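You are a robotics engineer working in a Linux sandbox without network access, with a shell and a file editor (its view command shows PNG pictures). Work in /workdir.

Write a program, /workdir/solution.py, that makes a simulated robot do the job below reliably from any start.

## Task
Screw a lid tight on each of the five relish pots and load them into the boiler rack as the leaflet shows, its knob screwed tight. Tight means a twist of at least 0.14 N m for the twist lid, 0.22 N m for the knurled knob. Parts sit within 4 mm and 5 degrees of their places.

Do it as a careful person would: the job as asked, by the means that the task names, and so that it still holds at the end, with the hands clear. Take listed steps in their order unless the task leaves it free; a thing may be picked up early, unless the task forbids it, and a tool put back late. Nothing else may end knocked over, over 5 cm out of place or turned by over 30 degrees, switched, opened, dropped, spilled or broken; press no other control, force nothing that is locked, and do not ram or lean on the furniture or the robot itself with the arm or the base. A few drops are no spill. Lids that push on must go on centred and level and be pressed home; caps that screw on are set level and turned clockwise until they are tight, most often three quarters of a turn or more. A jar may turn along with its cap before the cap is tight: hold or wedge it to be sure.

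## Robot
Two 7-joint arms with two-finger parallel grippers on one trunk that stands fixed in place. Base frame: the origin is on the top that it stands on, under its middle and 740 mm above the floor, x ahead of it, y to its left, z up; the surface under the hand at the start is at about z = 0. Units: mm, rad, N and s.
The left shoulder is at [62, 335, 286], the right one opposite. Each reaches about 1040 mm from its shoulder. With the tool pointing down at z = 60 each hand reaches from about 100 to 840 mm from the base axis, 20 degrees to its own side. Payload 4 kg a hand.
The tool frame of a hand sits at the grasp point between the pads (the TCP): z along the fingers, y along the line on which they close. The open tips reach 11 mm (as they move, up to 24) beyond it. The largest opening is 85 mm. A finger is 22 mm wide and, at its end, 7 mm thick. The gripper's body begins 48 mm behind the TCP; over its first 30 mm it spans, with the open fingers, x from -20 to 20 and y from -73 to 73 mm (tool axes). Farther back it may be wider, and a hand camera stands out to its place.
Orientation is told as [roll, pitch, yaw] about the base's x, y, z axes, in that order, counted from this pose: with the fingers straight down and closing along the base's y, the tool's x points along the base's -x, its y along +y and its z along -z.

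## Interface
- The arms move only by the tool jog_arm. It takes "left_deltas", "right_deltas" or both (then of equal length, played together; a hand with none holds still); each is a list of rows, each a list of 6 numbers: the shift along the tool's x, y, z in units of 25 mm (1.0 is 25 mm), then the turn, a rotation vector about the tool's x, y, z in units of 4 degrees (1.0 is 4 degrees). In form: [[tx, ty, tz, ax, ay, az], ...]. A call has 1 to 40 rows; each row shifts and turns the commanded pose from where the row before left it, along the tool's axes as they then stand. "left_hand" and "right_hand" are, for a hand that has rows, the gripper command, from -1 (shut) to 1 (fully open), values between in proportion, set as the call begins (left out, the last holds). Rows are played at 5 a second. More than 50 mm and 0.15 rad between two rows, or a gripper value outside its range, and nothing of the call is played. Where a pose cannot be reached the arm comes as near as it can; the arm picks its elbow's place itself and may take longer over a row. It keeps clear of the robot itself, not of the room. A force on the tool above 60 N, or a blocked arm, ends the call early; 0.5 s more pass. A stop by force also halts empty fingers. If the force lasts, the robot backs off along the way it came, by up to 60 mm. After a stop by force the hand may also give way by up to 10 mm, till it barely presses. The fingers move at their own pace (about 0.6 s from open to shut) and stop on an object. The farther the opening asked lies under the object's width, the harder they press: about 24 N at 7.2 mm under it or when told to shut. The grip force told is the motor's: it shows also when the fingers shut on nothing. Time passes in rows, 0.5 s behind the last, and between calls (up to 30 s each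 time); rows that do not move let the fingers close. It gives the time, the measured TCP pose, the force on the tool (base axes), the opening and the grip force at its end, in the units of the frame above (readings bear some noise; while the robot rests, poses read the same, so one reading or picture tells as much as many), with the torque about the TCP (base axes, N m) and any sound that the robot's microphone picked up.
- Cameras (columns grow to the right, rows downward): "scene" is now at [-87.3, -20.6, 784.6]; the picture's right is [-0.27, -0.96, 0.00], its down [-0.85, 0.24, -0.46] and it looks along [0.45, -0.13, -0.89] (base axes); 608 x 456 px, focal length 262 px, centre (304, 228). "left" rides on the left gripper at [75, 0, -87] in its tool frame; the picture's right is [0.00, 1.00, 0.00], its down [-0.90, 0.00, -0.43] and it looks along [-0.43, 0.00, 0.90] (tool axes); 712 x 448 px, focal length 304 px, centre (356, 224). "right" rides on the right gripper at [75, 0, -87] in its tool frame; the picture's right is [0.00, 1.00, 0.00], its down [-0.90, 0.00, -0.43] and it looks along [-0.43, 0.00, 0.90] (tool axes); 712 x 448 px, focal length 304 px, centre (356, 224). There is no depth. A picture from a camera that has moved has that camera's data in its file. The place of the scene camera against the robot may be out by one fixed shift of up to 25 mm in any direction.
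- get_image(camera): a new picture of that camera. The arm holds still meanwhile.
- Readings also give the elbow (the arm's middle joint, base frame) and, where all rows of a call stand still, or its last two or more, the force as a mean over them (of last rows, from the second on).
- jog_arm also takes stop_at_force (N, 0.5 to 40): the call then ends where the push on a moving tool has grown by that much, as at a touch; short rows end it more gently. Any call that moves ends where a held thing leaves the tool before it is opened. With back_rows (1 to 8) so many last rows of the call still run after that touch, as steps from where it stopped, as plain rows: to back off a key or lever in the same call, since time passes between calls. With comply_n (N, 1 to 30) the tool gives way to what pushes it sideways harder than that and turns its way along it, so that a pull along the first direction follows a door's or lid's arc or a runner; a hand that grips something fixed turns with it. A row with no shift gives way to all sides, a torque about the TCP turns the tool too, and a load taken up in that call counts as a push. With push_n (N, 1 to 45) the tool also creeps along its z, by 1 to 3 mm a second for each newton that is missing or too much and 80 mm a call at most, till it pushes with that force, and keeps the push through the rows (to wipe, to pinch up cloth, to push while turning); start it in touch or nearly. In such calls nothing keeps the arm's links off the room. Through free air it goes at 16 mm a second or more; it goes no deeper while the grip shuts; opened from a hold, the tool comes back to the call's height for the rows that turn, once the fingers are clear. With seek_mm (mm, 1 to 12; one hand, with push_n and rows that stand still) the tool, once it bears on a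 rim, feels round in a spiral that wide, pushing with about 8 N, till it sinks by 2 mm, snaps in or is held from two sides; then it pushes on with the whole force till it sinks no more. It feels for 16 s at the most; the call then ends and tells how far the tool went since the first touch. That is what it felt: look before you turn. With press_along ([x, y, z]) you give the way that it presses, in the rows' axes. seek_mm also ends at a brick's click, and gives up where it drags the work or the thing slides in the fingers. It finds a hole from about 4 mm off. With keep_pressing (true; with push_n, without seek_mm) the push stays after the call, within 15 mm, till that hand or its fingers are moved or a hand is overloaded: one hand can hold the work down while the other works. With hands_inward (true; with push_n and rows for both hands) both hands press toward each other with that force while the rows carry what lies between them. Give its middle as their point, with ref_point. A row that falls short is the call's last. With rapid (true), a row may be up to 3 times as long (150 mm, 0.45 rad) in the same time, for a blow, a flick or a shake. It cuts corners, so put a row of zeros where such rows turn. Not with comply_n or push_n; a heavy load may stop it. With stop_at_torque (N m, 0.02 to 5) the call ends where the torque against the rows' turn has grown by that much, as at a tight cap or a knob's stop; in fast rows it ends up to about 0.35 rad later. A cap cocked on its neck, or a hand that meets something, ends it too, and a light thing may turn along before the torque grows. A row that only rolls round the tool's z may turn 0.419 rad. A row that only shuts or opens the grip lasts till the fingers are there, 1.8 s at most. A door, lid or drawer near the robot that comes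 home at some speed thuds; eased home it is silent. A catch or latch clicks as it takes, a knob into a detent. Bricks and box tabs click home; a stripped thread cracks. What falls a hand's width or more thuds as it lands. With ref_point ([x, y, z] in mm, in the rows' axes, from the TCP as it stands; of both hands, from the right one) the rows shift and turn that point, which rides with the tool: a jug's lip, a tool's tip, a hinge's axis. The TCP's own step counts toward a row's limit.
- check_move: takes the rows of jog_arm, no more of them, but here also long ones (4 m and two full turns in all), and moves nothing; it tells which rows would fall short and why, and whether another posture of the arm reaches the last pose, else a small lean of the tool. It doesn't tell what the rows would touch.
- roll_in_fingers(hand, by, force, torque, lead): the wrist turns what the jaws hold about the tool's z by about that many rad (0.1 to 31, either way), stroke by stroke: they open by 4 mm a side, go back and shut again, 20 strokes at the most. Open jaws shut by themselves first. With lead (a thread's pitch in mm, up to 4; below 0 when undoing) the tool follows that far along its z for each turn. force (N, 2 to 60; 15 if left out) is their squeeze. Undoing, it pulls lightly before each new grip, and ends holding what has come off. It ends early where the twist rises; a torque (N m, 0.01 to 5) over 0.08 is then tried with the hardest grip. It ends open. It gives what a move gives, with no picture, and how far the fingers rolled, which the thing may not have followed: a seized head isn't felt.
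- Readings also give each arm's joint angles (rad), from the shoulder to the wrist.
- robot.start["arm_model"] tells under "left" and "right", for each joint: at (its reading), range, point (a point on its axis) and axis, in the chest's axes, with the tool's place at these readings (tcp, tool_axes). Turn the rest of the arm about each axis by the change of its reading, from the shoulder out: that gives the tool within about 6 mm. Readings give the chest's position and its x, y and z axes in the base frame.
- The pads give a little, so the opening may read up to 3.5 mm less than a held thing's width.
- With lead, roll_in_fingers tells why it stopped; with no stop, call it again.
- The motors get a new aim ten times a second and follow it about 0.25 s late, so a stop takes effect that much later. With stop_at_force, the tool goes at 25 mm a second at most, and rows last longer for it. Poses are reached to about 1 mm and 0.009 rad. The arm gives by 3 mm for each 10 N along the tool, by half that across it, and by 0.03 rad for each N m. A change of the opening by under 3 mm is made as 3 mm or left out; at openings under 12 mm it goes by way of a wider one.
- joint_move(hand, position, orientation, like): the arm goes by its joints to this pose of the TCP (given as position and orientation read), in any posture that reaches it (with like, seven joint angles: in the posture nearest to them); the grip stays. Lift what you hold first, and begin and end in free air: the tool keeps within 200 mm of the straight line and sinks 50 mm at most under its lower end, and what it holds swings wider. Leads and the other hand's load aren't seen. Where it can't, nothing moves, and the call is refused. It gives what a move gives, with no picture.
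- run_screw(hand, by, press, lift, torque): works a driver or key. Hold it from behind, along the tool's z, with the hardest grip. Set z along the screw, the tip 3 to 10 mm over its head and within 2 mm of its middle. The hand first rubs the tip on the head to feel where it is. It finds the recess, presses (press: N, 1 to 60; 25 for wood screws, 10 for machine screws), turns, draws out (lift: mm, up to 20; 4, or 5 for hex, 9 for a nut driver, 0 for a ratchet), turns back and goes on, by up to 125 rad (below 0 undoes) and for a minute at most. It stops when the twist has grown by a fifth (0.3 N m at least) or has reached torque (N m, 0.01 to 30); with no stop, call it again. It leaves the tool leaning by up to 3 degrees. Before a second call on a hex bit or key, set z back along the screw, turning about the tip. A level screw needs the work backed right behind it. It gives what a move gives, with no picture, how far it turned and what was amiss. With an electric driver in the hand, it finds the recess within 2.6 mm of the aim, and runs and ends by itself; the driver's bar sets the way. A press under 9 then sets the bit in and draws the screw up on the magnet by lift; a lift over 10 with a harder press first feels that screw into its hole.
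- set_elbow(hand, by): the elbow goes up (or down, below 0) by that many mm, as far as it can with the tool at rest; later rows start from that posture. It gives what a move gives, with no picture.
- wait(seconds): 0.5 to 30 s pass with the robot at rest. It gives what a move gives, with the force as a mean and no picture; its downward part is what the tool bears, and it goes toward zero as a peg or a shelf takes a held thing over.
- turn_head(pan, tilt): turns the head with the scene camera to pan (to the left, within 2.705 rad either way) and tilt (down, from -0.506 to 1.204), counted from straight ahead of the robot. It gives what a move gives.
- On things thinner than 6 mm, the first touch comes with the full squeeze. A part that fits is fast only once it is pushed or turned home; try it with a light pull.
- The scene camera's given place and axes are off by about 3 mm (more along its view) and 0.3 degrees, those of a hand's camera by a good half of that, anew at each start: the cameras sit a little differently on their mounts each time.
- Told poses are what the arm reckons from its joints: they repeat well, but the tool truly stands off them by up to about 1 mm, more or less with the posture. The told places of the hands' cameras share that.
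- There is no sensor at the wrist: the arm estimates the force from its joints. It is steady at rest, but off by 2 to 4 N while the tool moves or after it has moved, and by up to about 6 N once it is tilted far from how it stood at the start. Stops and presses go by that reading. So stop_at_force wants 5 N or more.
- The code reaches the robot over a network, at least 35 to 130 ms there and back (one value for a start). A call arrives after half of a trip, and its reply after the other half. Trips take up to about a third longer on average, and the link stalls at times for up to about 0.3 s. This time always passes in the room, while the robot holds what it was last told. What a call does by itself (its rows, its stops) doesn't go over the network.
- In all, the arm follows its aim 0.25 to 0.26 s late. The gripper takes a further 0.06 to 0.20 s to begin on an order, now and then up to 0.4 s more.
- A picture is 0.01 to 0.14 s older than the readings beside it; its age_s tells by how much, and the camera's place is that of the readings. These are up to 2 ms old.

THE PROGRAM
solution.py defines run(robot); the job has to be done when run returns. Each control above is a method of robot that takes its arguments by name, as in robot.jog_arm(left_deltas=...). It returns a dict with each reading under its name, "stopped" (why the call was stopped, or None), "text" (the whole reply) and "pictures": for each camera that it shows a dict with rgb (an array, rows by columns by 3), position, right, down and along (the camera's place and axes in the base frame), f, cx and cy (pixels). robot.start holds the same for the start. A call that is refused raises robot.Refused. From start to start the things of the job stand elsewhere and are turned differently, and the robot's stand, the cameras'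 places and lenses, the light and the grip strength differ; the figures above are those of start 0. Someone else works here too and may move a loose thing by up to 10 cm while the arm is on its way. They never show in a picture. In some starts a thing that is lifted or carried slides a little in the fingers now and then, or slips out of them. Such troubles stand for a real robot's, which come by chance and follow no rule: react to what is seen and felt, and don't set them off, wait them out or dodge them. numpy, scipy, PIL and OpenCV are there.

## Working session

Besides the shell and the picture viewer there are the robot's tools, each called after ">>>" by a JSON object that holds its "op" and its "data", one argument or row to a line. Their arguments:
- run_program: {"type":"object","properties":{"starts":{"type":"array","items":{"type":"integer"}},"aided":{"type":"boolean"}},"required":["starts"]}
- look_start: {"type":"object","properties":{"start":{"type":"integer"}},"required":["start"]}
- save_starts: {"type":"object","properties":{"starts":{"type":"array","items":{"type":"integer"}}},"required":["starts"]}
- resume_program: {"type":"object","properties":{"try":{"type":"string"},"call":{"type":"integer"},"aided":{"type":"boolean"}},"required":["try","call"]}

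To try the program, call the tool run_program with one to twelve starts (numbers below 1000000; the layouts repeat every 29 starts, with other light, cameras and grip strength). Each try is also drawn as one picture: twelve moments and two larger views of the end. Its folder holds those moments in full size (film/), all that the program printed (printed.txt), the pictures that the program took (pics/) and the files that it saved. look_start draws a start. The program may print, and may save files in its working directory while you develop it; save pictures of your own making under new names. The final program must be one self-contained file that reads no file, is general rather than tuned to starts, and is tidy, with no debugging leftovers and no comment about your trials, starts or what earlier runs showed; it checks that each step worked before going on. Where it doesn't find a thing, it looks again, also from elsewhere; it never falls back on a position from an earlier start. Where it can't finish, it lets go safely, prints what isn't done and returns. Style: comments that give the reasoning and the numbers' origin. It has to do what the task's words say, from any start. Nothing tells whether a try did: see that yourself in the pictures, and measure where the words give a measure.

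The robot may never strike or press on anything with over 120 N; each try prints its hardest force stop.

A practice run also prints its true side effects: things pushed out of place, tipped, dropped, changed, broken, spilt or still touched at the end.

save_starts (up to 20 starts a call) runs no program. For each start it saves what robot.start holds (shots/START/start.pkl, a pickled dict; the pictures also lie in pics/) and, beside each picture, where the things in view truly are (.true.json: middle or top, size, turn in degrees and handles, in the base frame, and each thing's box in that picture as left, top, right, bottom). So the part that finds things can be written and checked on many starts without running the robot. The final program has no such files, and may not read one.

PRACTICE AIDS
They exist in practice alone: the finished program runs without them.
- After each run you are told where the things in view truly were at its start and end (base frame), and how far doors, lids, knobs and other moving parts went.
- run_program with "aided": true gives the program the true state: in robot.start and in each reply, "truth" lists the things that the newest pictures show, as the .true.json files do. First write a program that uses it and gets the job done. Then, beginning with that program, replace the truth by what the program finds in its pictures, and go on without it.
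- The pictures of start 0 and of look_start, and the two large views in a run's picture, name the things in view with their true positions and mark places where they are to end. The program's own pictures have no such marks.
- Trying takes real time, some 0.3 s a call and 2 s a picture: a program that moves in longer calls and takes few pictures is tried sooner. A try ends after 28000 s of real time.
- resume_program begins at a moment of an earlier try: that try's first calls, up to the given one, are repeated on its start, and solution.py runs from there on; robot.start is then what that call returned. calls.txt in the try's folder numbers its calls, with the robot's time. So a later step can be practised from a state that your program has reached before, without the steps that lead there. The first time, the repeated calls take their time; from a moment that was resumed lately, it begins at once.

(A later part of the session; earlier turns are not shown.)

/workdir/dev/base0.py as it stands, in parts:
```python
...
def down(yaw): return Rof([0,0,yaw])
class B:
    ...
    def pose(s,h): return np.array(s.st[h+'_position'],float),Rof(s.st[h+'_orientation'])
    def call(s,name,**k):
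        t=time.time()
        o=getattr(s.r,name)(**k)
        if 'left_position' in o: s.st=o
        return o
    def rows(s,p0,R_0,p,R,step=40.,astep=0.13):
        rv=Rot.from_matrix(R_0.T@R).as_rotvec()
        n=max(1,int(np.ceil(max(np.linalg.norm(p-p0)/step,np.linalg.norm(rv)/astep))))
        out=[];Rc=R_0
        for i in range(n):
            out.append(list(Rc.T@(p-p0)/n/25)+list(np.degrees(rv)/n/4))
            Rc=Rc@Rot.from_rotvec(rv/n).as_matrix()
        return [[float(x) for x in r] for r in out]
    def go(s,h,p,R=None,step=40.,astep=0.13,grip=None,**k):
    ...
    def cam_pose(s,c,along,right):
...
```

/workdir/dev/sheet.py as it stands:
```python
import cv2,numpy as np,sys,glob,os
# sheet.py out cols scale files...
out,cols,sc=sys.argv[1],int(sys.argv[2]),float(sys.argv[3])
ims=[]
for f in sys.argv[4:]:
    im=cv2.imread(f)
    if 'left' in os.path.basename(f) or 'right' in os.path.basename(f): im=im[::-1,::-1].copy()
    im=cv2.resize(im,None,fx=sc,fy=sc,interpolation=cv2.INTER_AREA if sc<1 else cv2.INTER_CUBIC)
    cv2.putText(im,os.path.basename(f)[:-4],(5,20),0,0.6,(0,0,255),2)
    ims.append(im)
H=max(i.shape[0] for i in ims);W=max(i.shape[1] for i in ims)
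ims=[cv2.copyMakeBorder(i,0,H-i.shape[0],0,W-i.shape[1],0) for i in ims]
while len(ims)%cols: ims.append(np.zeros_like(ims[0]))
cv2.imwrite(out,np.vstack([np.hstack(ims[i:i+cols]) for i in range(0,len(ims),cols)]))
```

View /workdir/v/a.png

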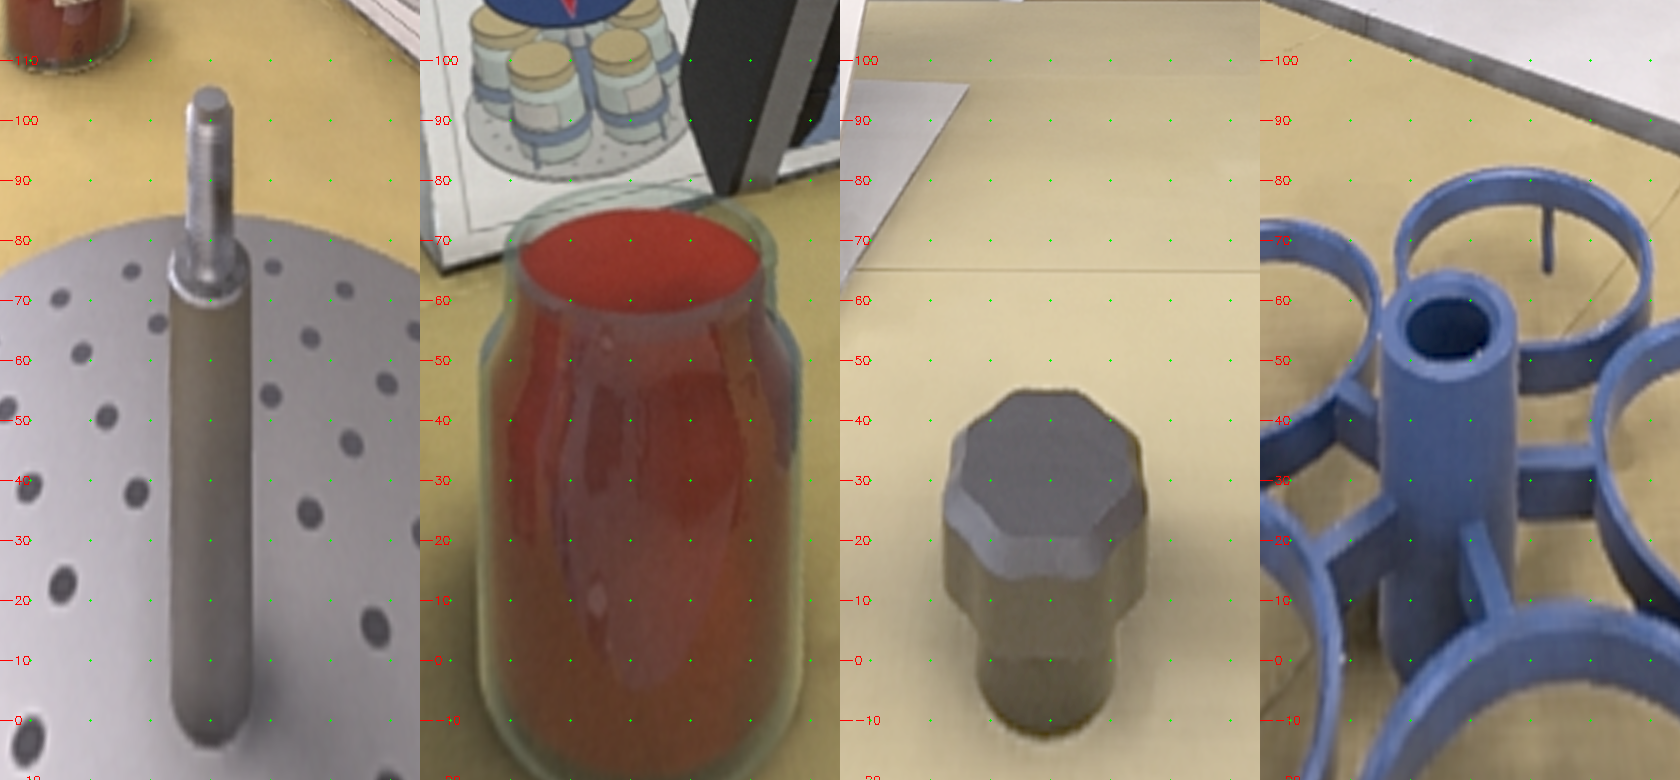

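View /workdir/v/b.png

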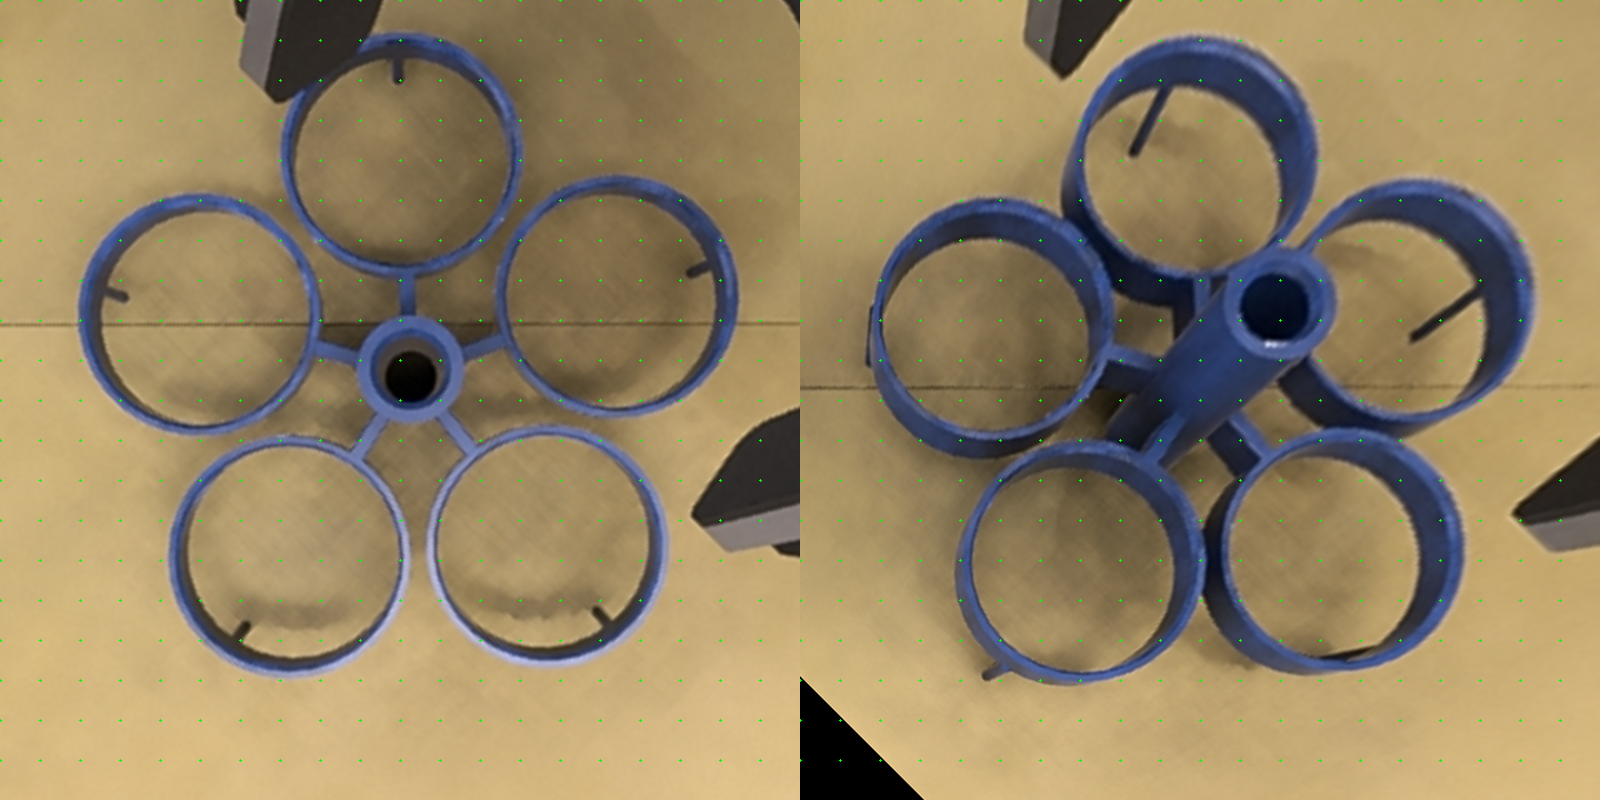

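```bash
cd /workdir && cat dev/base0.py > solution.py; cat >> solution.py <<'E'
def run(robot):
    b=B(robot)
    r=np.radians
    def show(t,h='right'):
        o=b.st; print('  ',t,o['clock'],o[h+'_position'],o[h+'_orientation'],'F',o[h+'_wrist_force'],'T',o[h+'_ft_torque'],'w',o[h+'_grip_width'],o[h+'_gripper_force'],'q',o[h+'_joint angles'],o['stopped'])
    b.go('left',[400,400,380])
    b.go('right',[330,-330,300])
    show('a')
    for i in range(3): b.call('wait',seconds=0.5); show('wait')
    b.go('right',[330,-330,300],down(r(90)));show('b')
    b.go('right',[330,-330,300],down(r(180)));show('c')
    for i in range(2): b.call('wait',seconds=0.5); show('wait')
    b.go('right',[330,-330,60]);show('d')
    for i in range(2): b.call('wait',seconds=0.5); show('wait')
    for w in (85,60,53,35,23,0):
        b.call('jog_arm',right_deltas=[[0]*6]*5,right_hand=w/42.5-1); show('grip %d'%w)
        b.go('right',[330,-330,35])
        o=b.go('right',[330,-330,0],step=2,stop_at_force=6); show('touch')
        if w==85: print(o['text'])
        b.call('wait',seconds=0.5); show('wait')
        b.call('jog_arm',right_deltas=[[0,0,-1.,0,0,0]]); show('up25')
        b.call('wait',seconds=0.5); show('wait')
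    b.go('right',[330,-330,200],grip=1)
    p0,R_0=b.pose('right')
    for tgt in ([900,-200,60],[35,-166,60],[35,-166,200],[100,-60,60],[700,-300,60]):
        o=robot.check_move(right_deltas=b.rows(p0,R_0,np.array(tgt,float),R_0,step=50))
        print(tgt,{k:v for k,v in o.items() if k not in('truth',)})
    try:
        o=b.call('joint_move',hand='right',position=[500,-300,300],orientation=[0,0,1.0]); print(o['text'])
    except robot.Refused as e: print('refused',e)
    try:
        o=b.call('joint_move',hand='right',position=[950,-300,300],orientation=[0,0,1.0]); print(o['text'])
    except robot.Refused as e: print('refused',e)
    for pan,tilt in ((0,1.2),(0.9,1.2),(-0.9,1.2),(0,0.7)):
        o=b.call('turn_head',pan=pan,tilt=tilt); print(o['clock'],o['pictures'].keys())
        o=robot.get_image(camera='scene'); print({k:v for k,v in o['pictures']['scene'].items() if k!='rgb'}, o.keys())
    # look at the mast
    b.go('right',[400,-200,330],down(r(90)))
    p,R=b.cam_pose([420,-150,400],[-1,0.3,-0.25],[-0.3,-1,0])
    b.go('right',[400,-200,330],down(r(160)))
    b.go('right',p,R); robot.get_image(camera='right')
    p,R=b.cam_pose([250,-330,330],[-0.6,1,-0.3],[-1,-0.6,0])
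    b.go('right',p,R); robot.get_image(camera='right')
E
```

```text
(no output)
```

>>> {"op": "run_program", "data": {
  "starts": [27],
  "aided": true
}}

```text
start 27: the program ran to its end; ended at 106 s after 70 calls; force stops 0; side effects: none; picture: runs/006_start27/film.png
truly, at the start (base frame, mm): boiler rack middle [275.0, -17.0, 52.0], turned -97.0 degrees; ring divider middle [444.0, -432.0, 26.0], turned 129.0 degrees; relish pot middle [382.0, 208.0, 34.0], turned -89.0 degrees; relish pot middle [263.0, 148.0, 34.0], turned -80.0 degrees; relish pot middle [160.0, 308.0, 34.0], turned 108.0 degrees; relish pot middle [294.0, 292.0, 34.0], turned 100.0 degrees; relish pot middle [495.0, 245.0, 34.0], turned -122.0 degrees; clamp disc middle [464.0, 392.0, 9.0], turned 25.0 degrees; twist lid middle [225.0, -339.0, 6.0], turned 179.0 degrees; twist lid middle [149.0, -273.0, 6.0], turned -85.0 degrees; twist lid middle [263.0, -180.0, 6.0], turned -108.0 degrees; twist lid middle [400.0, -199.0, 6.0], turned -76.0 degrees; twist lid middle [96.0, -73.0, 6.0], turned -108.0 degrees; knurled knob middle [431.0, -108.0, 17.0], turned 166.0 degrees; leaflet middle [638.0, -30.0, 133.0], turned -94.0 degrees
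truly, at the end (base frame, mm): boiler rack middle [275.0, -17.0, 52.0], turned -97.0 degrees; ring divider middle [444.0, -432.0, 26.0], turned 129.0 degrees; relish pot middle [382.0, 208.0, 34.0], turned -89.0 degrees; relish pot middle [263.0, 148.0, 34.0], turned -80.0 degrees; relish pot middle [160.0, 308.0, 34.0], turned 108.0 degrees; relish pot middle [294.0, 292.0, 34.0], turned 100.0 degrees; relish pot middle [495.0, 245.0, 34.0], turned -122.0 degrees; clamp disc middle [464.0, 392.0, 9.0], turned 25.0 degrees; twist lid middle [225.0, -339.0, 6.0], turned 179.0 degrees; twist lid middle [149.0, -273.0, 6.0], turned -85.0 degrees; twist lid middle [263.0, -180.0, 6.0], turned -108.0 degrees; twist lid middle [400.0, -199.0, 6.0], turned -76.0 degrees; twist lid middle [96.0, -73.0, 6.0], turned -108.0 degrees; knurled knob middle [431.0, -108.0, 17.0], turned 166.0 degrees
2.3, 1.1]
left_ft_torque: [0.47, -0.16, 0.07]
left_grip_width: 85.1
left_gripper_force: 0.0
left_joint angles: [-1.216, 0.267, -1.302, 1.515, 0.257, 1.555, 3.061]
left_elbow: [87.0, 432.0, 693.1]
right_position: [499.6, -300.0, 299.3]
right_orientation: [0.0, 0.0, 0.998]
right_wrist_force: [0.6, -1.2, 0.0]
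right_ft_torque: [0.09, 0.1, 0.2]
right_grip_width: 84.7
right_gripper_force: 0.0
right_joint angles: [0.73, 0.44, 1.012, 1.51, -0.374, 1.401, -1.84]
right_elbow: [203.3, -214.2, 664.0]
chest position: [-0.0, 0.1, 285.8]
chest axes: [[1.0, 0.0, 0.0], [0.0, 1.0, 0.0], [0.0, 0.0, 1.0]]
head pan, tilt: [-0.033, 1.119]
refused it found no way there; nothing moved
90.0 dict_keys([])
{'position': array([-9.500e+01,  1.000e-01,  7.767e+02]), 'right': array([ 0.0011, -1.    ,  0.    ]), 'down': array([-0.9322, -0.001 , -0.3619]), 'along': array([ 3.619e-01,  4.000e-04, -9.322e-01]), 'f': 239.7, 'cx': 304.0, 'cy': 228.0, 'age_s': 0.1} dict_keys(['stopped', 'text', 'taken', 'truth', 'pictures'])
91.8 dict_keys([])
{'position': array([-119.5,   50.8,  776.7]), 'right': array([ 0.7826, -0.6225,  0.    ]), 'down': array([-0.5803, -0.7295, -0.362 ]), 'along': array([ 0.2253,  0.2833, -0.9322]), 'f': 239.7, 'cx': 304.0, 'cy': 228.0, 'age_s': 0.102} dict_keys(['stopped', 'text', 'taken', 'truth', 'pictures'])
94.4 dict_keys([])
{'position': array([-119.5,  -50.8,  776.7]), 'right': array([-0.7827, -0.6224,  0.    ]), 'down': array([-0.5801,  0.7296, -0.3622]), 'along': array([ 0.2254, -0.2835, -0.9321]), 'f': 239.7, 'cx': 304.0, 'cy': 228.0, 'age_s': 0.094} dict_keys(['stopped', 'text', 'taken', 'truth', 'pictures'])
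96.2 dict_keys([])
{'position': array([-5.600e+01, -3.000e-01,  8.197e+02]), 'right': array([-0.0026, -1.    ,  0.    ]), 'down': array([-0.6452,  0.0017, -0.764 ]), 'along': array([ 0.764 , -0.002 , -0.6452]), 'f': 239.7, 'cx': 304.0, 'cy': 228.0, 'age_s': 0.11} dict_keys(['stopped', 'text', 'taken', 'truth', 'pictures'])
go right [ 400. -200.  330.] err [-0.1  0.2  0.8] [ 0.11 -0.11 -0.07] None t 98.0 F [-1.5, 0.2, 1.5] T [0.06, -0.25, 0.22] w 84.7 0.0
go right [ 400. -200.  330.] err [ 0.4 -0.5 -0.4] [-0.11 -0.23  0.2 ] None t 100.6 F [0.2, 0.0, 1.5] T [0.22, 0.04, 0.24] w 84.7 0.0
go right [ 310.  -117.   403.4] err [-0.3  0.4  0.1] [-0.11  0.41  0.01] None t 103.2 F [0.9, -1.1, 0.1] T [0.27, -0.02, 0.01] w 84.7 0.1
go right [ 190.9 -231.5  331.5] err [-0.5  0.2 -0.1] [ 0.19 -0.21  0.15] None t 105.4 F [-0.6, 0.5, -0.1] T [0.05, -0.04, 0.09] w 84.7 0.1
```

```bash
cd /workdir && grep -E "^(go|   |\[)" runs/006_start27/printed.txt | cut -c1-700 | sed -e 's/ q \[.*\]//' | grep -v "^go right \[ 330. -330.   35" | head -64;  grep -A1 -m1 -i "stop" runs/006_start27/printed.txt | cut -c1-300; F=($(ls runs/006_start27/pics/*.png | grep -v 000_)); python3 dev/sheet.py v/a.png 3 0.9 ${F[@]}
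```

```text
go left [400. 400. 380.] err [-0.2  0.2  0.8] [0.11 0.   0.  ] None t 3.0 F [-1.9, -2.1, 0.6] T [0.43, -0.15, 0.08] w 85.1 0.1
go right [ 330. -330.  300.] err [-0.4 -1.2 -0.7] [-0.06 -0.23 -0.  ] None t 6.1 F [-0.5, 0.4, 0.2] T [0.05, 0.02, 0.09] w 85.1 0.1
   a 6.1 [329.6, -331.2, 299.3] [0.005, -0.004, 0.0] F [-0.5, 0.4, 0.2] T [0.05, 0.02, 0.09] w 85.1 0.1 None
   wait 7.2 [330.1, -330.3, 300.1] [0.004, 0.0, 0.0] F [-0.5, 0.9, 0.0] T [-0.04, -0.07, 0.09] w 85.1 0.1 None
   wait 8.4 [330.1, -330.3, 300.1] [0.004, 0.0, 0.0] F [-0.4, 0.9, 0.0] T [-0.04, -0.06, 0.08] w 85.1 0.0 None
   wait 9.5 [330.1, -330.3, 300.1] [0.004, 0.0, 0.0] F [-0.5, 0.9, 0.0] T [-0.05, -0.07, 0.09] w 85.1 0.0 None
go right [ 330. -330.  300.] err [-0.1  0.5 -0.7] [0.11 0.01 6.41] None t 12.8 F [0.0, -1.4, 0.3] T [0.2, 0.03, 0.19] w 85.1 0.0
   b 12.8 [329.9, -329.5, 299.3] [-0.002, 0.0, 1.459] F [0.0, -1.4, 0.3] T [0.2, 0.03, 0.19] w 85.1 0.0 None
go right [ 330. -330.  300.] err [-1.1  1.6 -0.6] [9.0e-02 1.0e-01 9.6e+01] None t 13.6 F [-0.7, -0.9, -0.4] T [0.15, -0.11, 0.18] w 85.1 0.1
   c 13.6 [328.9, -328.4, 299.4] [-0.002, 0.0, 1.466] F [-0.7, -0.9, -0.4] T [0.15, -0.11, 0.18] w 85.1 0.1 None
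   wait 14.7 [329.0, -328.5, 299.3] [-0.002, 0.0, 1.466] F [-0.8, -0.9, -0.3] T [0.16, -0.11, 0.17] w 85.1 0.1 None
   wait 15.8 [328.9, -328.5, 299.3] [-0.002, 0.0, 1.466] F [-0.7, -0.9, -0.4] T [0.16, -0.11, 0.18] w 85.1 0.0 None
go right [ 330. -330.   60.] err [-1.   0.9 -0.2] [-0.11  0.   -0.  ] None t 17.8 F [0.1, -1.7, -0.2] T [0.37, 0.15, 0.23] w 85.1 0.1
   d 17.8 [329.0, -329.1, 59.8] [0.0, 0.0, 1.466] F [0.1, -1.7, -0.2] T [0.37, 0.15, 0.23] w 85.1 0.1 None
   wait 19.0 [329.3, -329.3, 60.1] [-0.002, 0.0, 1.466] F [0.1, -1.7, -0.2] T [0.38, 0.16, 0.23] w 85.1 0.0 None
   wait 20.1 [329.3, -329.3, 60.1] [-0.002, 0.0, 1.466] F [0.1, -1.6, -0.2] T [0.37, 0.16, 0.23] w 85.1 0.1 None
   grip 85 21.7 [329.3, -329.3, 60.1] [-0.002, 0.0, 1.466] F [0.1, -1.6, -0.2] T [0.37, 0.16, 0.23] w 85.1 0.2 None
go right [ 330. -330.    0.] err [ 1.4 -0.8 10.4] [0. 0. 0.] stopped in row 15 (right hand): the force on the tool changed by as much as was asked; the commanded pose now lies on the row's line, as far along as the tool got t 26.3 F [0.4, -1.6, 1.9] T [0.26, 0.0, 0.12] w 85.1 0.4
   touch 26.3 [331.4, -330.8, 10.4] [0.0, 0.0, 1.466] F [0.4, -1.6, 1.9] T [0.26, 0.0, 0.12] w 85.1 0.4 stopped in row 15 (right hand): the force on the tool changed by as much as was asked; the commanded pose now lies on the row's line, as far along as the tool got
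   wait 27.4 [331.4, -330.8, 10.4] [-0.002, 0.0, 1.466] F [0.3, -1.3, 1.8] T [0.26, -0.02, 0.12] w 85.1 0.1 None
   up25 28.3 [330.4, -330.8, 36.2] [-0.004, 0.0, 1.466] F [-0.5, -1.6, -0.9] T [0.41, -0.05, 0.11] w 85.1 0.0 None
   wait 29.4 [330.5, -330.9, 35.8] [-0.002, 0.0, 1.466] F [-0.5, -1.5, -0.9] T [0.4, -0.05, 0.11] w 85.1 0.0 None
   grip 60 31.5 [330.5, -330.9, 35.8] [-0.002, 0.0, 1.466] F [-0.6, -1.6, -0.9] T [0.41, -0.06, 0.12] w 60.5 0.1 None
go right [ 330. -330.    0.] err [ 0.8  0.4 18.6] [-0.11  0.   -0.  ] stopped in row 11 (right hand): the force on the tool changed by as much as was asked; the commanded pose now lies on the row's line, as far along as the tool got t 35.2 F [-1.0, -0.3, 2.6] T [0.01, -0.07, 0.13] w 60.5 0.0
   touch 35.2 [330.8, -329.6, 18.6] [0.0, 0.0, 1.466] F [-1.0, -0.3, 2.6] T [0.01, -0.07, 0.13] w 60.5 0.0 stopped in row 11 (right hand): the force on the tool changed by as much as was asked; the commanded pose now lies on the row's line, as far along as the tool got
   wait 36.3 [330.8, -329.6, 18.6] [-0.002, 0.0, 1.466] F [-0.9, -0.1, 2.4] T [0.0, -0.06, 0.14] w 60.5 0.1 None
   up25 37.2 [329.9, -329.5, 44.0] [-0.004, 0.0, 1.466] F [-0.7, -0.8, 0.4] T [0.02, 0.08, 0.11] w 60.5 0.1 None
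   wait 38.3 [330.0, -329.6, 43.6] [-0.002, 0.0, 1.466] F [-0.6, -0.8, 0.4] T [0.02, 0.09, 0.11] w 60.5 0.1 None
   grip 53 40.2 [329.9, -329.6, 43.5] [-0.002, 0.0, 1.466] F [-0.7, -0.8, 0.4] T [0.03, 0.08, 0.11] w 53.2 0.0 None
go right [ 330. -330.    0.] err [ 0.9  0.1 20.1] [0. 0. 0.] stopped in row 10 (right hand): the force on the tool changed by as much as was asked; the commanded pose now lies on the row's line, as far along as the tool got t 43.7 F [-1.1, -0.7, 1.0] T [0.33, -0.11, 0.2] w 53.2 0.1
   touch 43.7 [330.9, -329.9, 20.1] [0.0, 0.0, 1.466] F [-1.1, -0.7, 1.0] T [0.33, -0.11, 0.2] w 53.2 0.1 stopped in row 10 (right hand): the force on the tool changed by as much as was asked; the commanded pose now lies on the row's line, as far along as the tool got
   wait 44.8 [330.8, -330.0, 20.1] [-0.002, 0.0, 1.466] F [-1.2, -0.8, 0.8] T [0.34, -0.11, 0.21] w 53.2 0.2 None
   up25 45.7 [330.1, -330.0, 45.4] [-0.004, 0.0, 1.466] F [-1.5, 0.4, 0.4] T [0.02, -0.28, 0.12] w 53.2 0.1 None
   wait 46.8 [329.9, -329.9, 44.9] [-0.002, 0.0, 1.466] F [-1.0, -0.1, 0.6] T [0.08, -0.17, 0.14] w 53.2 0.0 None
   grip 35 48.9 [329.9, -330.0, 44.9] [-0.002, 0.0, 1.466] F [-1.0, -0.2, 0.6] T [0.09, -0.18, 0.14] w 35.2 0.0 None
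go right [ 330. -330.    0.] err [ 0.6  0.7 22.8] [0. 0. 0.] stopped in row 9 (right hand): the force on the tool changed by as much as was asked; the commanded pose now lies on the row's line, as far along as the tool got t 52.2 F [-1.3, -0.4, 2.4] T [0.16, -0.03, 0.17] w 35.2 0.2
   touch 52.2 [330.6, -329.3, 22.8] [0.0, 0.0, 1.466] F [-1.3, -0.4, 2.4] T [0.16, -0.03, 0.17] w 35.2 0.2 stopped in row 9 (right hand): the force on the tool changed by as much as was asked; the commanded pose now lies on the row's line, as far along as the tool got
   wait 53.3 [330.8, -329.5, 22.8] [0.0, 0.0, 1.466] F [-1.2, -0.3, 2.0] T [0.17, -0.04, 0.17] w 35.2 0.2 None
   up25 54.2 [330.3, -329.8, 47.6] [-0.004, 0.0, 1.466] F [-0.4, -0.7, 1.3] T [0.23, -0.09, 0.06] w 35.2 0.0 None
   wait 55.3 [330.2, -329.8, 47.5] [-0.002, 0.0, 1.466] F [-0.4, -0.8, 1.3] T [0.21, -0.08, 0.04] w 35.2 0.1 None
   grip 23 57.2 [330.2, -329.8, 47.5] [-0.002, 0.0, 1.466] F [-0.4, -0.7, 1.4] T [0.21, -0.09, 0.05] w 23.1 0.0 None
go right [ 330. -330.    0.] err [ 0.   0.1 23.5] [0. 0. 0.] stopped in row 8 (right hand): the force on the tool changed by as much as was asked; the commanded pose now lies on the row's line, as far along as the tool got t 60.3 F [-0.3, -0.3, 0.2] T [0.1, 0.03, 0.19] w 23.1 0.0
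   touch 60.3 [330.0, -329.9, 23.5] [0.0, 0.0, 1.466] F [-0.3, -0.3, 0.2] T [0.1, 0.03, 0.19] w 23.1 0.0 stopped in row 8 (right hand): the force on the tool changed by as much as was asked; the commanded pose now lies on the row's line, as far along as the tool got
   wait 61.4 [330.1, -330.0, 23.5] [-0.002, 0.0, 1.466] F [-0.3, -0.5, -0.2] T [0.11, 0.02, 0.2] w 23.1 0.3 None
   up25 62.3 [330.3, -330.1, 48.6] [-0.004, 0.0, 1.466] F [-0.3, 0.3, 0.8] T [0.07, 0.07, 0.24] w 23.1 0.1 None
   wait 63.4 [330.0, -330.1, 48.5] [-0.002, 0.0, 1.466] F [-0.2, -0.8, 0.3] T [0.23, 0.08, 0.26] w 23.1 0.1 None
   grip 0 65.5 [330.0, -330.1, 48.5] [-0.002, 0.0, 1.466] F [-0.2, -0.8, 0.4] T [0.23, 0.08, 0.26] w 0.0 31.5 None
go right [ 330. -330.    0.] err [ 0.1  0.2 23.6] [0. 0. 0.] stopped in row 8 (right hand): the force on the tool changed by as much as was asked; the commanded pose now lies on the row's line, as far along as the tool got t 68.6 F [0.7, -0.5, 1.3] T [0.13, 0.15, 0.28] w 0.0 32.0
   touch 68.6 [330.1, -329.8, 23.6] [0.0, 0.0, 1.466] F [0.7, -0.5, 1.3] T [0.13, 0.15, 0.28] w 0.0 32.0 stopped in row 8 (right hand): the force on the tool changed by as much as was asked; the commanded pose now lies on the row's line, as far along as the tool got
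   wait 69.7 [330.2, -329.9, 23.6] [-0.002, 0.0, 1.466] F [0.8, -0.6, 1.4] T [0.14, 0.15, 0.28] w 0.0 31.4 None
   up25 70.5 [330.3, -330.2, 48.8] [-0.004, 0.0, 1.466] F [0.6, 0.4, 1.0] T [0.01, 0.12, 0.15] w 0.0 31.1 None
   wait 71.7 [330.1, -330.1, 48.4] [-0.002, 0.0, 1.466] F [0.6, 0.3, 1.0] T [0.01, 0.12, 0.15] w 0.0 31.0 None
go right [ 330. -330.  200.] err [-0.7  0.2  0.3] [ 0.06 -0.34 -0.11] None t 73.1 F [0.0, -0.7, -0.3] T [0.34, -0.03, 0.19] w 84.7 0.0
[900, -200, 60] {'stopped': None, 'text': 'right hand would fall short: row 2, 3, 4, 5, 6, 7, 8, 9, 10, 11, 12, 13 (row 2: joint 6, 7 at its end (1 is at the shoulder); short by 30.0 mm and 0.0 rad; no clear posture reaches the last pose from here)', 'right hand would fall short': 'row 2, 3, 4, 5, 6, 7, 8, 9, 10, 11, 12, 13 (row 2: joint 6, 7 at its end (1 is at the shoulder); short by 30.0 mm and 0.0 rad; no clear posture reaches the last pose from here)', 'pictures': {}}
[35, -166, 60] {'stopped': None, 'text': 'right hand would fall short: row 4, 5, 6, 7, 8 (row 4: joint 4 at its end (1 is at the shoulder); short by 39.0 mm and 0.0 rad; no clear posture reaches the last pose from here; it does with the tool turned by [-0.209, -0.157, 0.0] rad about the base axes)', 'right hand would fall short': 'row 4, 5, 6, 7, 8 (row 4: joint 4 at its end (1 is at the shoulder); short by 39.0 mm and 0.0 rad; no clear posture reaches the last pose from here; it does with the tool turned by [-0.209, -0.157, 0.0] rad about the base axes)', 'pictures': {}}
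[35, -166, 200] {'stopped': None, 'text': "right hand would fall short: row 5, 6, 7 (row 5: the arm would meet the robot's body; short by 27.0 mm and 0.0 rad; another posture of the arm reaches the last pose)", 'right hand would fall short': "row 5, 6, 7 (row 5: the arm would meet the robot's body; short by 27.0 mm and 0.0 rad; another posture of the arm reaches the last pose)", 'pictures': {}}
[100, -60, 60] {'stopped': None, 'text': 'every row is in reach', 'every row is in reach': '', 'pictures': {}}
[700, -300, 60] {'stopped': None, 'text': 'right hand would fall short: row 2, 3, 4, 5, 6, 7, 8 (row 2: joint 6, 7 at its end (1 is at the shoulder); short by 43.0 mm and 0.0 rad; another posture of the arm reaches the last pose)', 'right hand would fall short': 'row 2, 3, 4, 5, 6, 7, 8 (row 2: joint 6, 7 at its end (1 is at the shoulder); short by 43.0 mm and 0.0 rad; another posture of the arm reaches the last pose)', 'pictures': {}}
go right [ 400. -200.  330.] err [-0.1  0.2  0.8] [ 0.11 -0.11 -0.07] None t 98.0 F [-1.5, 0.2, 1.5] T [0.06, -0.25, 0.22] w 84.7 0.0
go right [ 400. -200.  330.] err [ 0.4 -0.5 -0.4] [-0.11 -0.23  0.2 ] None t 100.6 F [0.2, 0.0, 1.5] T [0.22, 0.04, 0.24] w 84.7 0.0
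go right [ 310.  -117.   403.4] err [-0.3  0.4  0.1] [-0.11  0.41  0.01] None t 103.2 F [0.9, -1.1, 0.1] T [0.27, -0.02, 0.01] w 84.7 0.1
go right [ 190.9 -231.5  331.5] err [-0.5  0.2 -0.1] [ 0.19 -0.21  0.15] None t 105.4 F [-0.6, 0.5, -0.1] T [0.05, -0.04, 0.09] w 84.7 0.1
go right [ 330. -330.    0.] err [ 1.4 -0.8 10.4] [0. 0. 0.] stopped in row 15 (right hand): the force on the tool changed by as much as was asked; the commanded pose now lies on the row's line, as far along as the tool got t 26.3 F [0.4, -1.6, 1.9] T [0.26, 0.0, 0.12] w 85.1 0.4
   touch 26.3 [331.4, -330.8, 10.4] [0.0, 0.0, 1.466] F [0.4, -1.6, 1.9] T [0.26, 0.0, 0.12] w 85.1 0.4 q [-0.796, 1.648, -1.744, 2.407, 1.494, 1.744, 2.997] stopped in row 15 (right hand): the force on the tool changed by as much as was asked; the commanded pose now lies on the row's line, as far a
```

View /workdir/v/a.png

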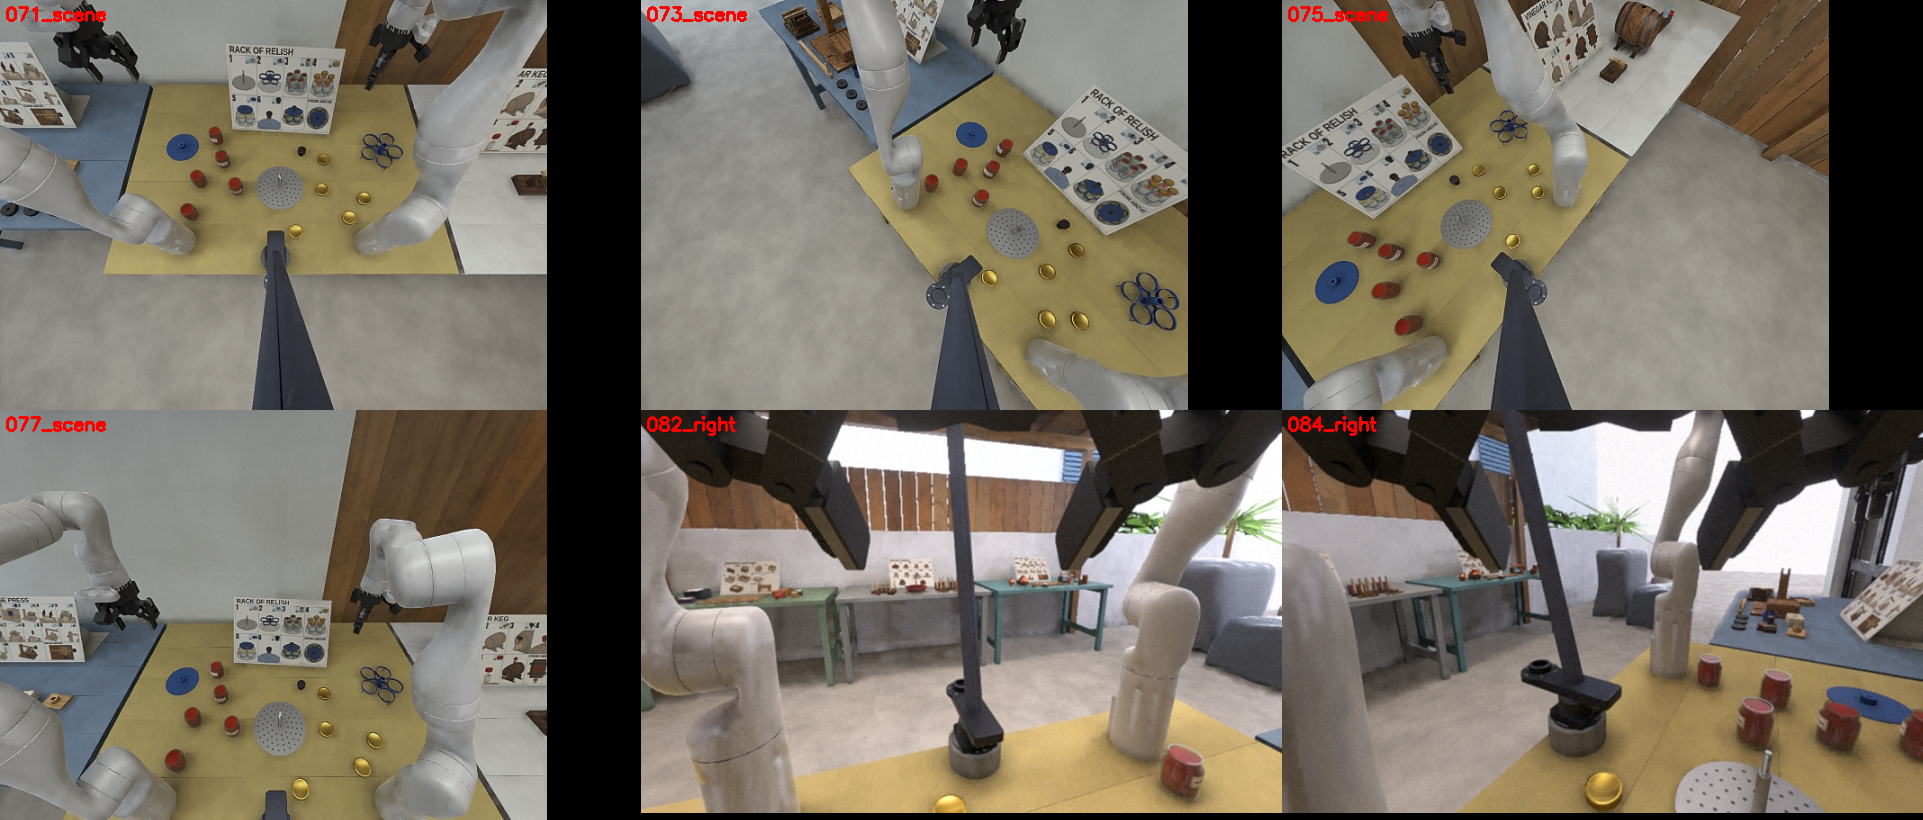

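```bash
cd /workdir && cat > dev/kin0.py <<'E'
class Kin:
    def __init__(s,m,chest):
        s.at=np.array(m['at']); s.rng=np.array(m['range']); s.pt=np.array(m['point'])+chest; s.ax=np.array(m['axis'],float)
        s.ax/=np.linalg.norm(s.ax,axis=1)[:,None]
        s.tcp=np.array(m['tcp'])+chest; s.R=Rot.from_matrix(np.array(m['tool_axes']).T).as_matrix()
    def fk(s,q):
        R=np.eye(3);t=np.zeros(3);P=[];A=[]
        for i in range(7):
            p=R@s.pt[i]+t;a=R@s.ax[i];P.append(p);A.append(a)
            Ri=Rot.from_rotvec(a*(q[i]-s.at[i])).as_matrix()
            R=Ri@R;t=Ri@(t-p)+p
        return R@s.tcp+t,R@s.R,np.array(P),np.array(A)
    def ik(s,p,R,q7=0.):
        d=p-309.5*R[:,2]-s.pt[1]
        q=np.array([np.arctan2(d[1],d[0])*s.ax[0][2],0.6,0,1.3,0,1.2,q7])
        fr=[0,1,3,4,5,6]
        for it in range(60):
            t,Rt,P,A=s.fk(q)
            e=np.r_[(p-t)/300,Rot.from_matrix(R@Rt.T).as_rotvec()]
            if np.abs(e).max()<1e-4: break
            J=np.vstack([np.cross(A,t-P).T/300,A.T])[:,fr]
            dq=np.linalg.solve(J.T@J+1e-3*np.eye(6),J.T@e)
            q[fr]+=dq*min(1,0.5/np.abs(dq).max())
        q[6]=(q[6]+np.pi)%(2*np.pi)-np.pi
        return q,np.abs(e).max()
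E
cat dev/base0.py dev/kin0.py > dev/b1.py; cat >> dev/b1.py <<'E'
r=np.radians
class X(B):
    def __init__(s,robot):
        super().__init__(robot)
        s.kin=None
    def show(s,t,h):
        o=s.st; print('  ',t,o['clock'],o[h+'_position'],o[h+'_orientation'],'F',o[h+'_wrist_force'],'T',o[h+'_ft_torque'],'w',o[h+'_grip_width'],o[h+'_gripper_force'],(o['stopped'] or '')[:90],[l for l in o['text'].split('\n') if not l.startswith(('left','right','chest','clock','head','stopped'))])
    def az(s,h,p): return np.arctan2(p[1]-(335 if h=='left' else -335),p[0]-62)
    def grip(s,h,w,n=4):
        s.call('jog_arm',**{h+'_deltas':[[0]*6]*n,h+'_hand':float(np.clip(w/42.5-1,-1,1))}); s.show('grip %.1f'%w,h)
    def fine(s,h,p,R):
        s.go(h,p,R)
        s.call('wait',seconds=0.5)
        p0,R_0=s.pose(h)
        s.call('jog_arm',**{h+'_deltas':s.rows(p0,R_0,np.array(p,float),R)+[[0]*6]*2}); s.show('fine',h)
    def truth(s,name):
        o=s.r.get_image(camera='scene')
        return [t for t in o['truth'] if t['name']==name]
    def rel(s,h,dz=0,turn=0,n=1,**k):
        o=s.call('jog_arm',**{h+'_deltas':[[0,0,dz/n/25,0,0,turn/n/4]]*n},**k); s.show('rel %s %s %s'%(dz,turn,k),h); return o
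def tip(w): return 10.7+0.96*(np.sqrt(57.15**2-(37.6-(85-w)/2)**2)-43)
E
cat dev/b1.py > solution.py; cat >> solution.py <<'E'
def run(robot):
    b=X(robot)
    K={h:Kin(robot.start['arm_model'][h],np.array([0,0,285.8])) for h in ('left','right')}
    for h,sg in (('left',1),('right',-1)):
        p=np.array([380,335*sg,400.]);R=down(np.pi)
        q,e=K[h].ik(p,R); print(h,q.round(3),e)
        o=b.call('joint_move',hand=h,position=p.tolist(),orientation=[0,0,3.1415],like=q.tolist()); b.show('jm',h); print(o[h+'_joint angles'])
    rack=np.array(b.truth('boiler rack')[0]['centre'][:2])
    d=b.truth('ring divider')[0]
    a=r(d['yaw']-90); hub=np.array(d['centre'][:2])-6.3*np.array([np.cos(a),np.sin(a)])
    h='right'
    yaw=b.az(h,hub)+np.pi
    b.go(h,[*hub,300],down(yaw)); print(b.st[h+'_joint angles'])
    b.fine(h,[*hub,150],down(yaw)); robot.get_image(camera=h)
    b.fine(h,[*hub,90],down(yaw)); robot.get_image(camera=h)
    b.grip(h,45)
    b.fine(h,[*hub,32+23.8],down(yaw)); robot.get_image(camera=h)
    b.grip(h,0,6); robot.get_image(camera=h)
    b.go(h,[*hub,200],down(yaw)); robot.get_image(camera=h)
    yaw2=b.az(h,rack)+np.pi
    b.go(h,[*rack,200],down(yaw2)); print(b.st[h+'_joint angles'])
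    b.fine(h,[*rack,55.8+108],down(yaw2)); robot.get_image(camera=h)
    for i in range(5):
        o=b.rel(h,dz=20,n=5,stop_at_force=6)
        robot.get_image(camera=h)
        if o['stopped']: break
    robot.get_image(camera='scene')
E
```

```text
(no output)
```

>>> {"op": "run_program", "data": {
  "starts": [27],
  "aided": true
}}

```text
start 27: the program ran to its end; ended at 53 s after 38 calls; force stops 0; side effects: sk rack rings is still touched; picture: runs/007_start27/film.png
truly, at the start (base frame, mm): boiler rack middle [275.0, -17.0, 52.0], turned -97.0 degrees; ring divider middle [444.0, -432.0, 26.0], turned 129.0 degrees; relish pot middle [382.0, 208.0, 34.0], turned -89.0 degrees; relish pot middle [263.0, 148.0, 34.0], turned -80.0 degrees; relish pot middle [160.0, 308.0, 34.0], turned 108.0 degrees; relish pot middle [294.0, 292.0, 34.0], turned 100.0 degrees; relish pot middle [495.0, 245.0, 34.0], turned -122.0 degrees; clamp disc middle [464.0, 392.0, 9.0], turned 25.0 degrees; twist lid middle [225.0, -339.0, 6.0], turned 179.0 degrees; twist lid middle [149.0, -273.0, 6.0], turned -85.0 degrees; twist lid middle [263.0, -180.0, 6.0], turned -108.0 degrees; twist lid middle [400.0, -199.0, 6.0], turned -76.0 degrees; twist lid middle [96.0, -73.0, 6.0], turned -108.0 degrees; knurled knob middle [431.0, -108.0, 17.0], turned 166.0 degrees; leaflet middle [638.0, -30.0, 133.0], turned -94.0 degrees
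truly, at the end (base frame, mm): boiler rack middle [275.0, -17.0, 52.0], turned -97.0 degrees; ring divider middle [273.0, -12.0, 34.0], turned -160.0 degrees; relish pot middle [382.0, 208.0, 34.0], turned -89.0 degrees; relish pot middle [263.0, 148.0, 34.0], turned -80.0 degrees; relish pot middle [160.0, 308.0, 34.0], turned 108.0 degrees; relish pot middle [294.0, 292.0, 34.0], turned 100.0 degrees; relish pot middle [495.0, 245.0, 34.0], turned -122.0 degrees; clamp disc middle [464.0, 392.0, 9.0], turned 25.0 degrees; twist lid middle [225.0, -339.0, 6.0], turned 179.0 degrees; twist lid middle [149.0, -273.0, 6.0], turned -85.0 degrees; twist lid middle [263.0, -180.0, 6.0], turned -108.0 degrees; twist lid middle [400.0, -199.0, 6.0], turned -76.0 degrees; twist lid middle [96.0, -73.0, 6.0], turned -108.0 degrees; knurled knob middle [431.0, -108.0, 17.0], turned 166.0 degrees; leaflet middle [638.0, -30.0, 133.0], turned -94.0 degrees
85.1 0.1  []
[-0.11, 0.014, -0.094, 1.548, 0.003, 1.576, 0.019]
go right [ 439.1 -436.   300. ] err [-0.2  1.   1.1] [-0.11 -0.11  0.29] None t 18.6 F [-1.2, -0.4, 0.2] T [0.17, -0.08, 0.17] w 85.1 0.0
[-0.173, 0.216, 0.126, 1.634, -0.026, 1.297, 0.035]
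go right [ 439.1 -436.   150. ] err [-0.2  0.8 -0.8] [ 0.    0.   -0.06] None t 20.0 F [-1.3, -1.5, 1.7] T [0.32, -0.14, 0.09] w 85.1 0.0
   fine 22.4 [438.9, -436.2, 149.7] [0.0, 0.002, 2.881] F [-0.7, -1.7, 0.6] T [0.3, -0.05, 0.06] w 85.1 0.1  []
go right [ 439.1 -436.    90. ] err [-0.  -0.5  0.2] [-0.   -0.23 -0.17] None t 23.6 F [0.0, -1.1, 0.6] T [0.21, -0.1, 0.04] w 85.1 0.0
   fine 26.7 [439.2, -436.3, 88.3] [0.0, -0.001, 2.874] F [0.8, 0.1, 0.0] T [0.1, 0.12, 0.13] w 85.1 0.1  []
   grip 45.0 28.7 [439.2, -436.4, 89.3] [0.0, -0.001, 2.873] F [0.4, 0.5, -0.4] T [0.08, 0.12, 0.12] w 45.1 0.1  []
go right [ 439.1 -436.    55.8] err [-0.6  0.4 -0.8] [-0.   -0.23 -0.12] None t 29.5 F [-1.3, -0.4, 0.8] T [0.1, -0.15, 0.15] w 45.1 0.0
   fine 31.9 [439.6, -436.0, 55.7] [0.0, -0.002, 2.882] F [-0.6, -1.4, 0.7] T [0.33, -0.03, 0.16] w 45.1 0.0  []
   grip 0.0 34.2 [439.7, -436.0, 55.7] [0.0, -0.002, 2.883] F [-0.3, -1.4, 0.6] T [0.15, 0.11, 0.18] w 24.9 41.9  []
go right [ 439.1 -436.   200. ] err [-1.1 -0.1  0.1] [ 0.11  0.06 -0.12] None t 36.0 F [1.1, 0.0, -3.0] T [0.08, 0.11, 0.12] w 24.9 41.8
go right [275. -17. 200.] err [2.2 0.6 0.3] [-0.    0.11  0.17] None t 39.9 F [-0.6, -0.9, -1.8] T [0.14, -0.07, 0.12] w 24.9 41.8
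[0.63, 0.33, -0.428, 1.869, 0.164, 0.976, -0.154]
go right [275.  -17.  163.8] err [0.  1.  0.5] [-0.    0.11  0.17] None t 41.5 F [-0.8, -1.5, -0.2] T [0.27, -0.02, 0.17] w 24.9 41.8
   fine 43.9 [275.1, -16.5, 164.0] [0.0, 0.002, -2.164] F [-0.3, -1.4, -0.7] T [0.28, 0.11, 0.19] w 24.9 42.0  []
   rel 20 0 {'stop_at_force': 6} 45.7 [275.2, -16.3, 143.5] [0.002, -0.004, -2.159] F [-1.2, -0.8, -1.0] T [0.07, -0.18, 0.25] w 24.9 42.4  []
   rel 20 0 {'stop_at_force': 6} 47.5 [275.1, -17.2, 123.7] [0.002, -0.004, -2.159] F [0.7, 1.5, -1.1] T [-0.04, 0.09, 0.2] w 24.9 41.9  []
   rel 20 0 {'stop_at_force': 6} 49.4 [275.1, -17.2, 103.4] [0.002, -0.004, -2.159] F [0.5, 0.7, -0.3] T [-0.08, 0.14, 0.26] w 24.9 41.6  []
   rel 20 0 {'stop_at_force': 6} 51.2 [274.8, -17.1, 83.6] [0.002, -0.004, -2.157] F [1.1, -1.3, -1.2] T [0.27, 0.15, 0.22] w 24.9 41.9  []
   rel 20 0 {'stop_at_force': 6} 53.0 [275.7, -17.1, 63.6] [0.002, -0.003, -2.159] F [0.1, 0.2, -0.7] T [0.07, 0.1, 0.16] w 24.9 41.7  []
```

```bash
cd /workdir; head -8 runs/007_start27/printed.txt | cut -c1-200; F=($(ls runs/007_start27/pics/*.png | grep -v 000_)); python3 dev/sheet.py v/a.png 3 0.8 ${F[@]:2:9}
```

```text
left [-0.02   0.014  0.     1.548  0.     1.58   0.02 ] 1.1106259072827621e-06
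   jm 8.1 [379.8, 335.2, 399.5] [0.0, -0.002, 3.141] F [0.9, -2.0, 1.6] T [0.31, 0.03, -0.01] w 85.1 0.1  []
[-0.026, 0.014, -0.005, 1.548, 0.0, 1.58, 0.021]
right [-0.02   0.014  0.     1.548 -0.     1.58   0.02 ] 1.1118181957196309e-06
   jm 16.1 [379.9, -335.3, 399.6] [0.002, 0.002, -3.138] F [0.0, -0.4, 0.7] T [0.04, 0.04, 0.05] w 85.1 0.1  []
[-0.11, 0.014, -0.094, 1.548, 0.003, 1.576, 0.019]
go right [ 439.1 -436.   300. ] err [-0.2  1.   1.1] [-0.11 -0.11  0.29] None t 18.6 F [-1.2, -0.4, 0.2] T [0.17, -0.08, 0.17] w 85.1 0.0
[-0.173, 0.216, 0.126, 1.634, -0.026, 1.297, 0.035]
```

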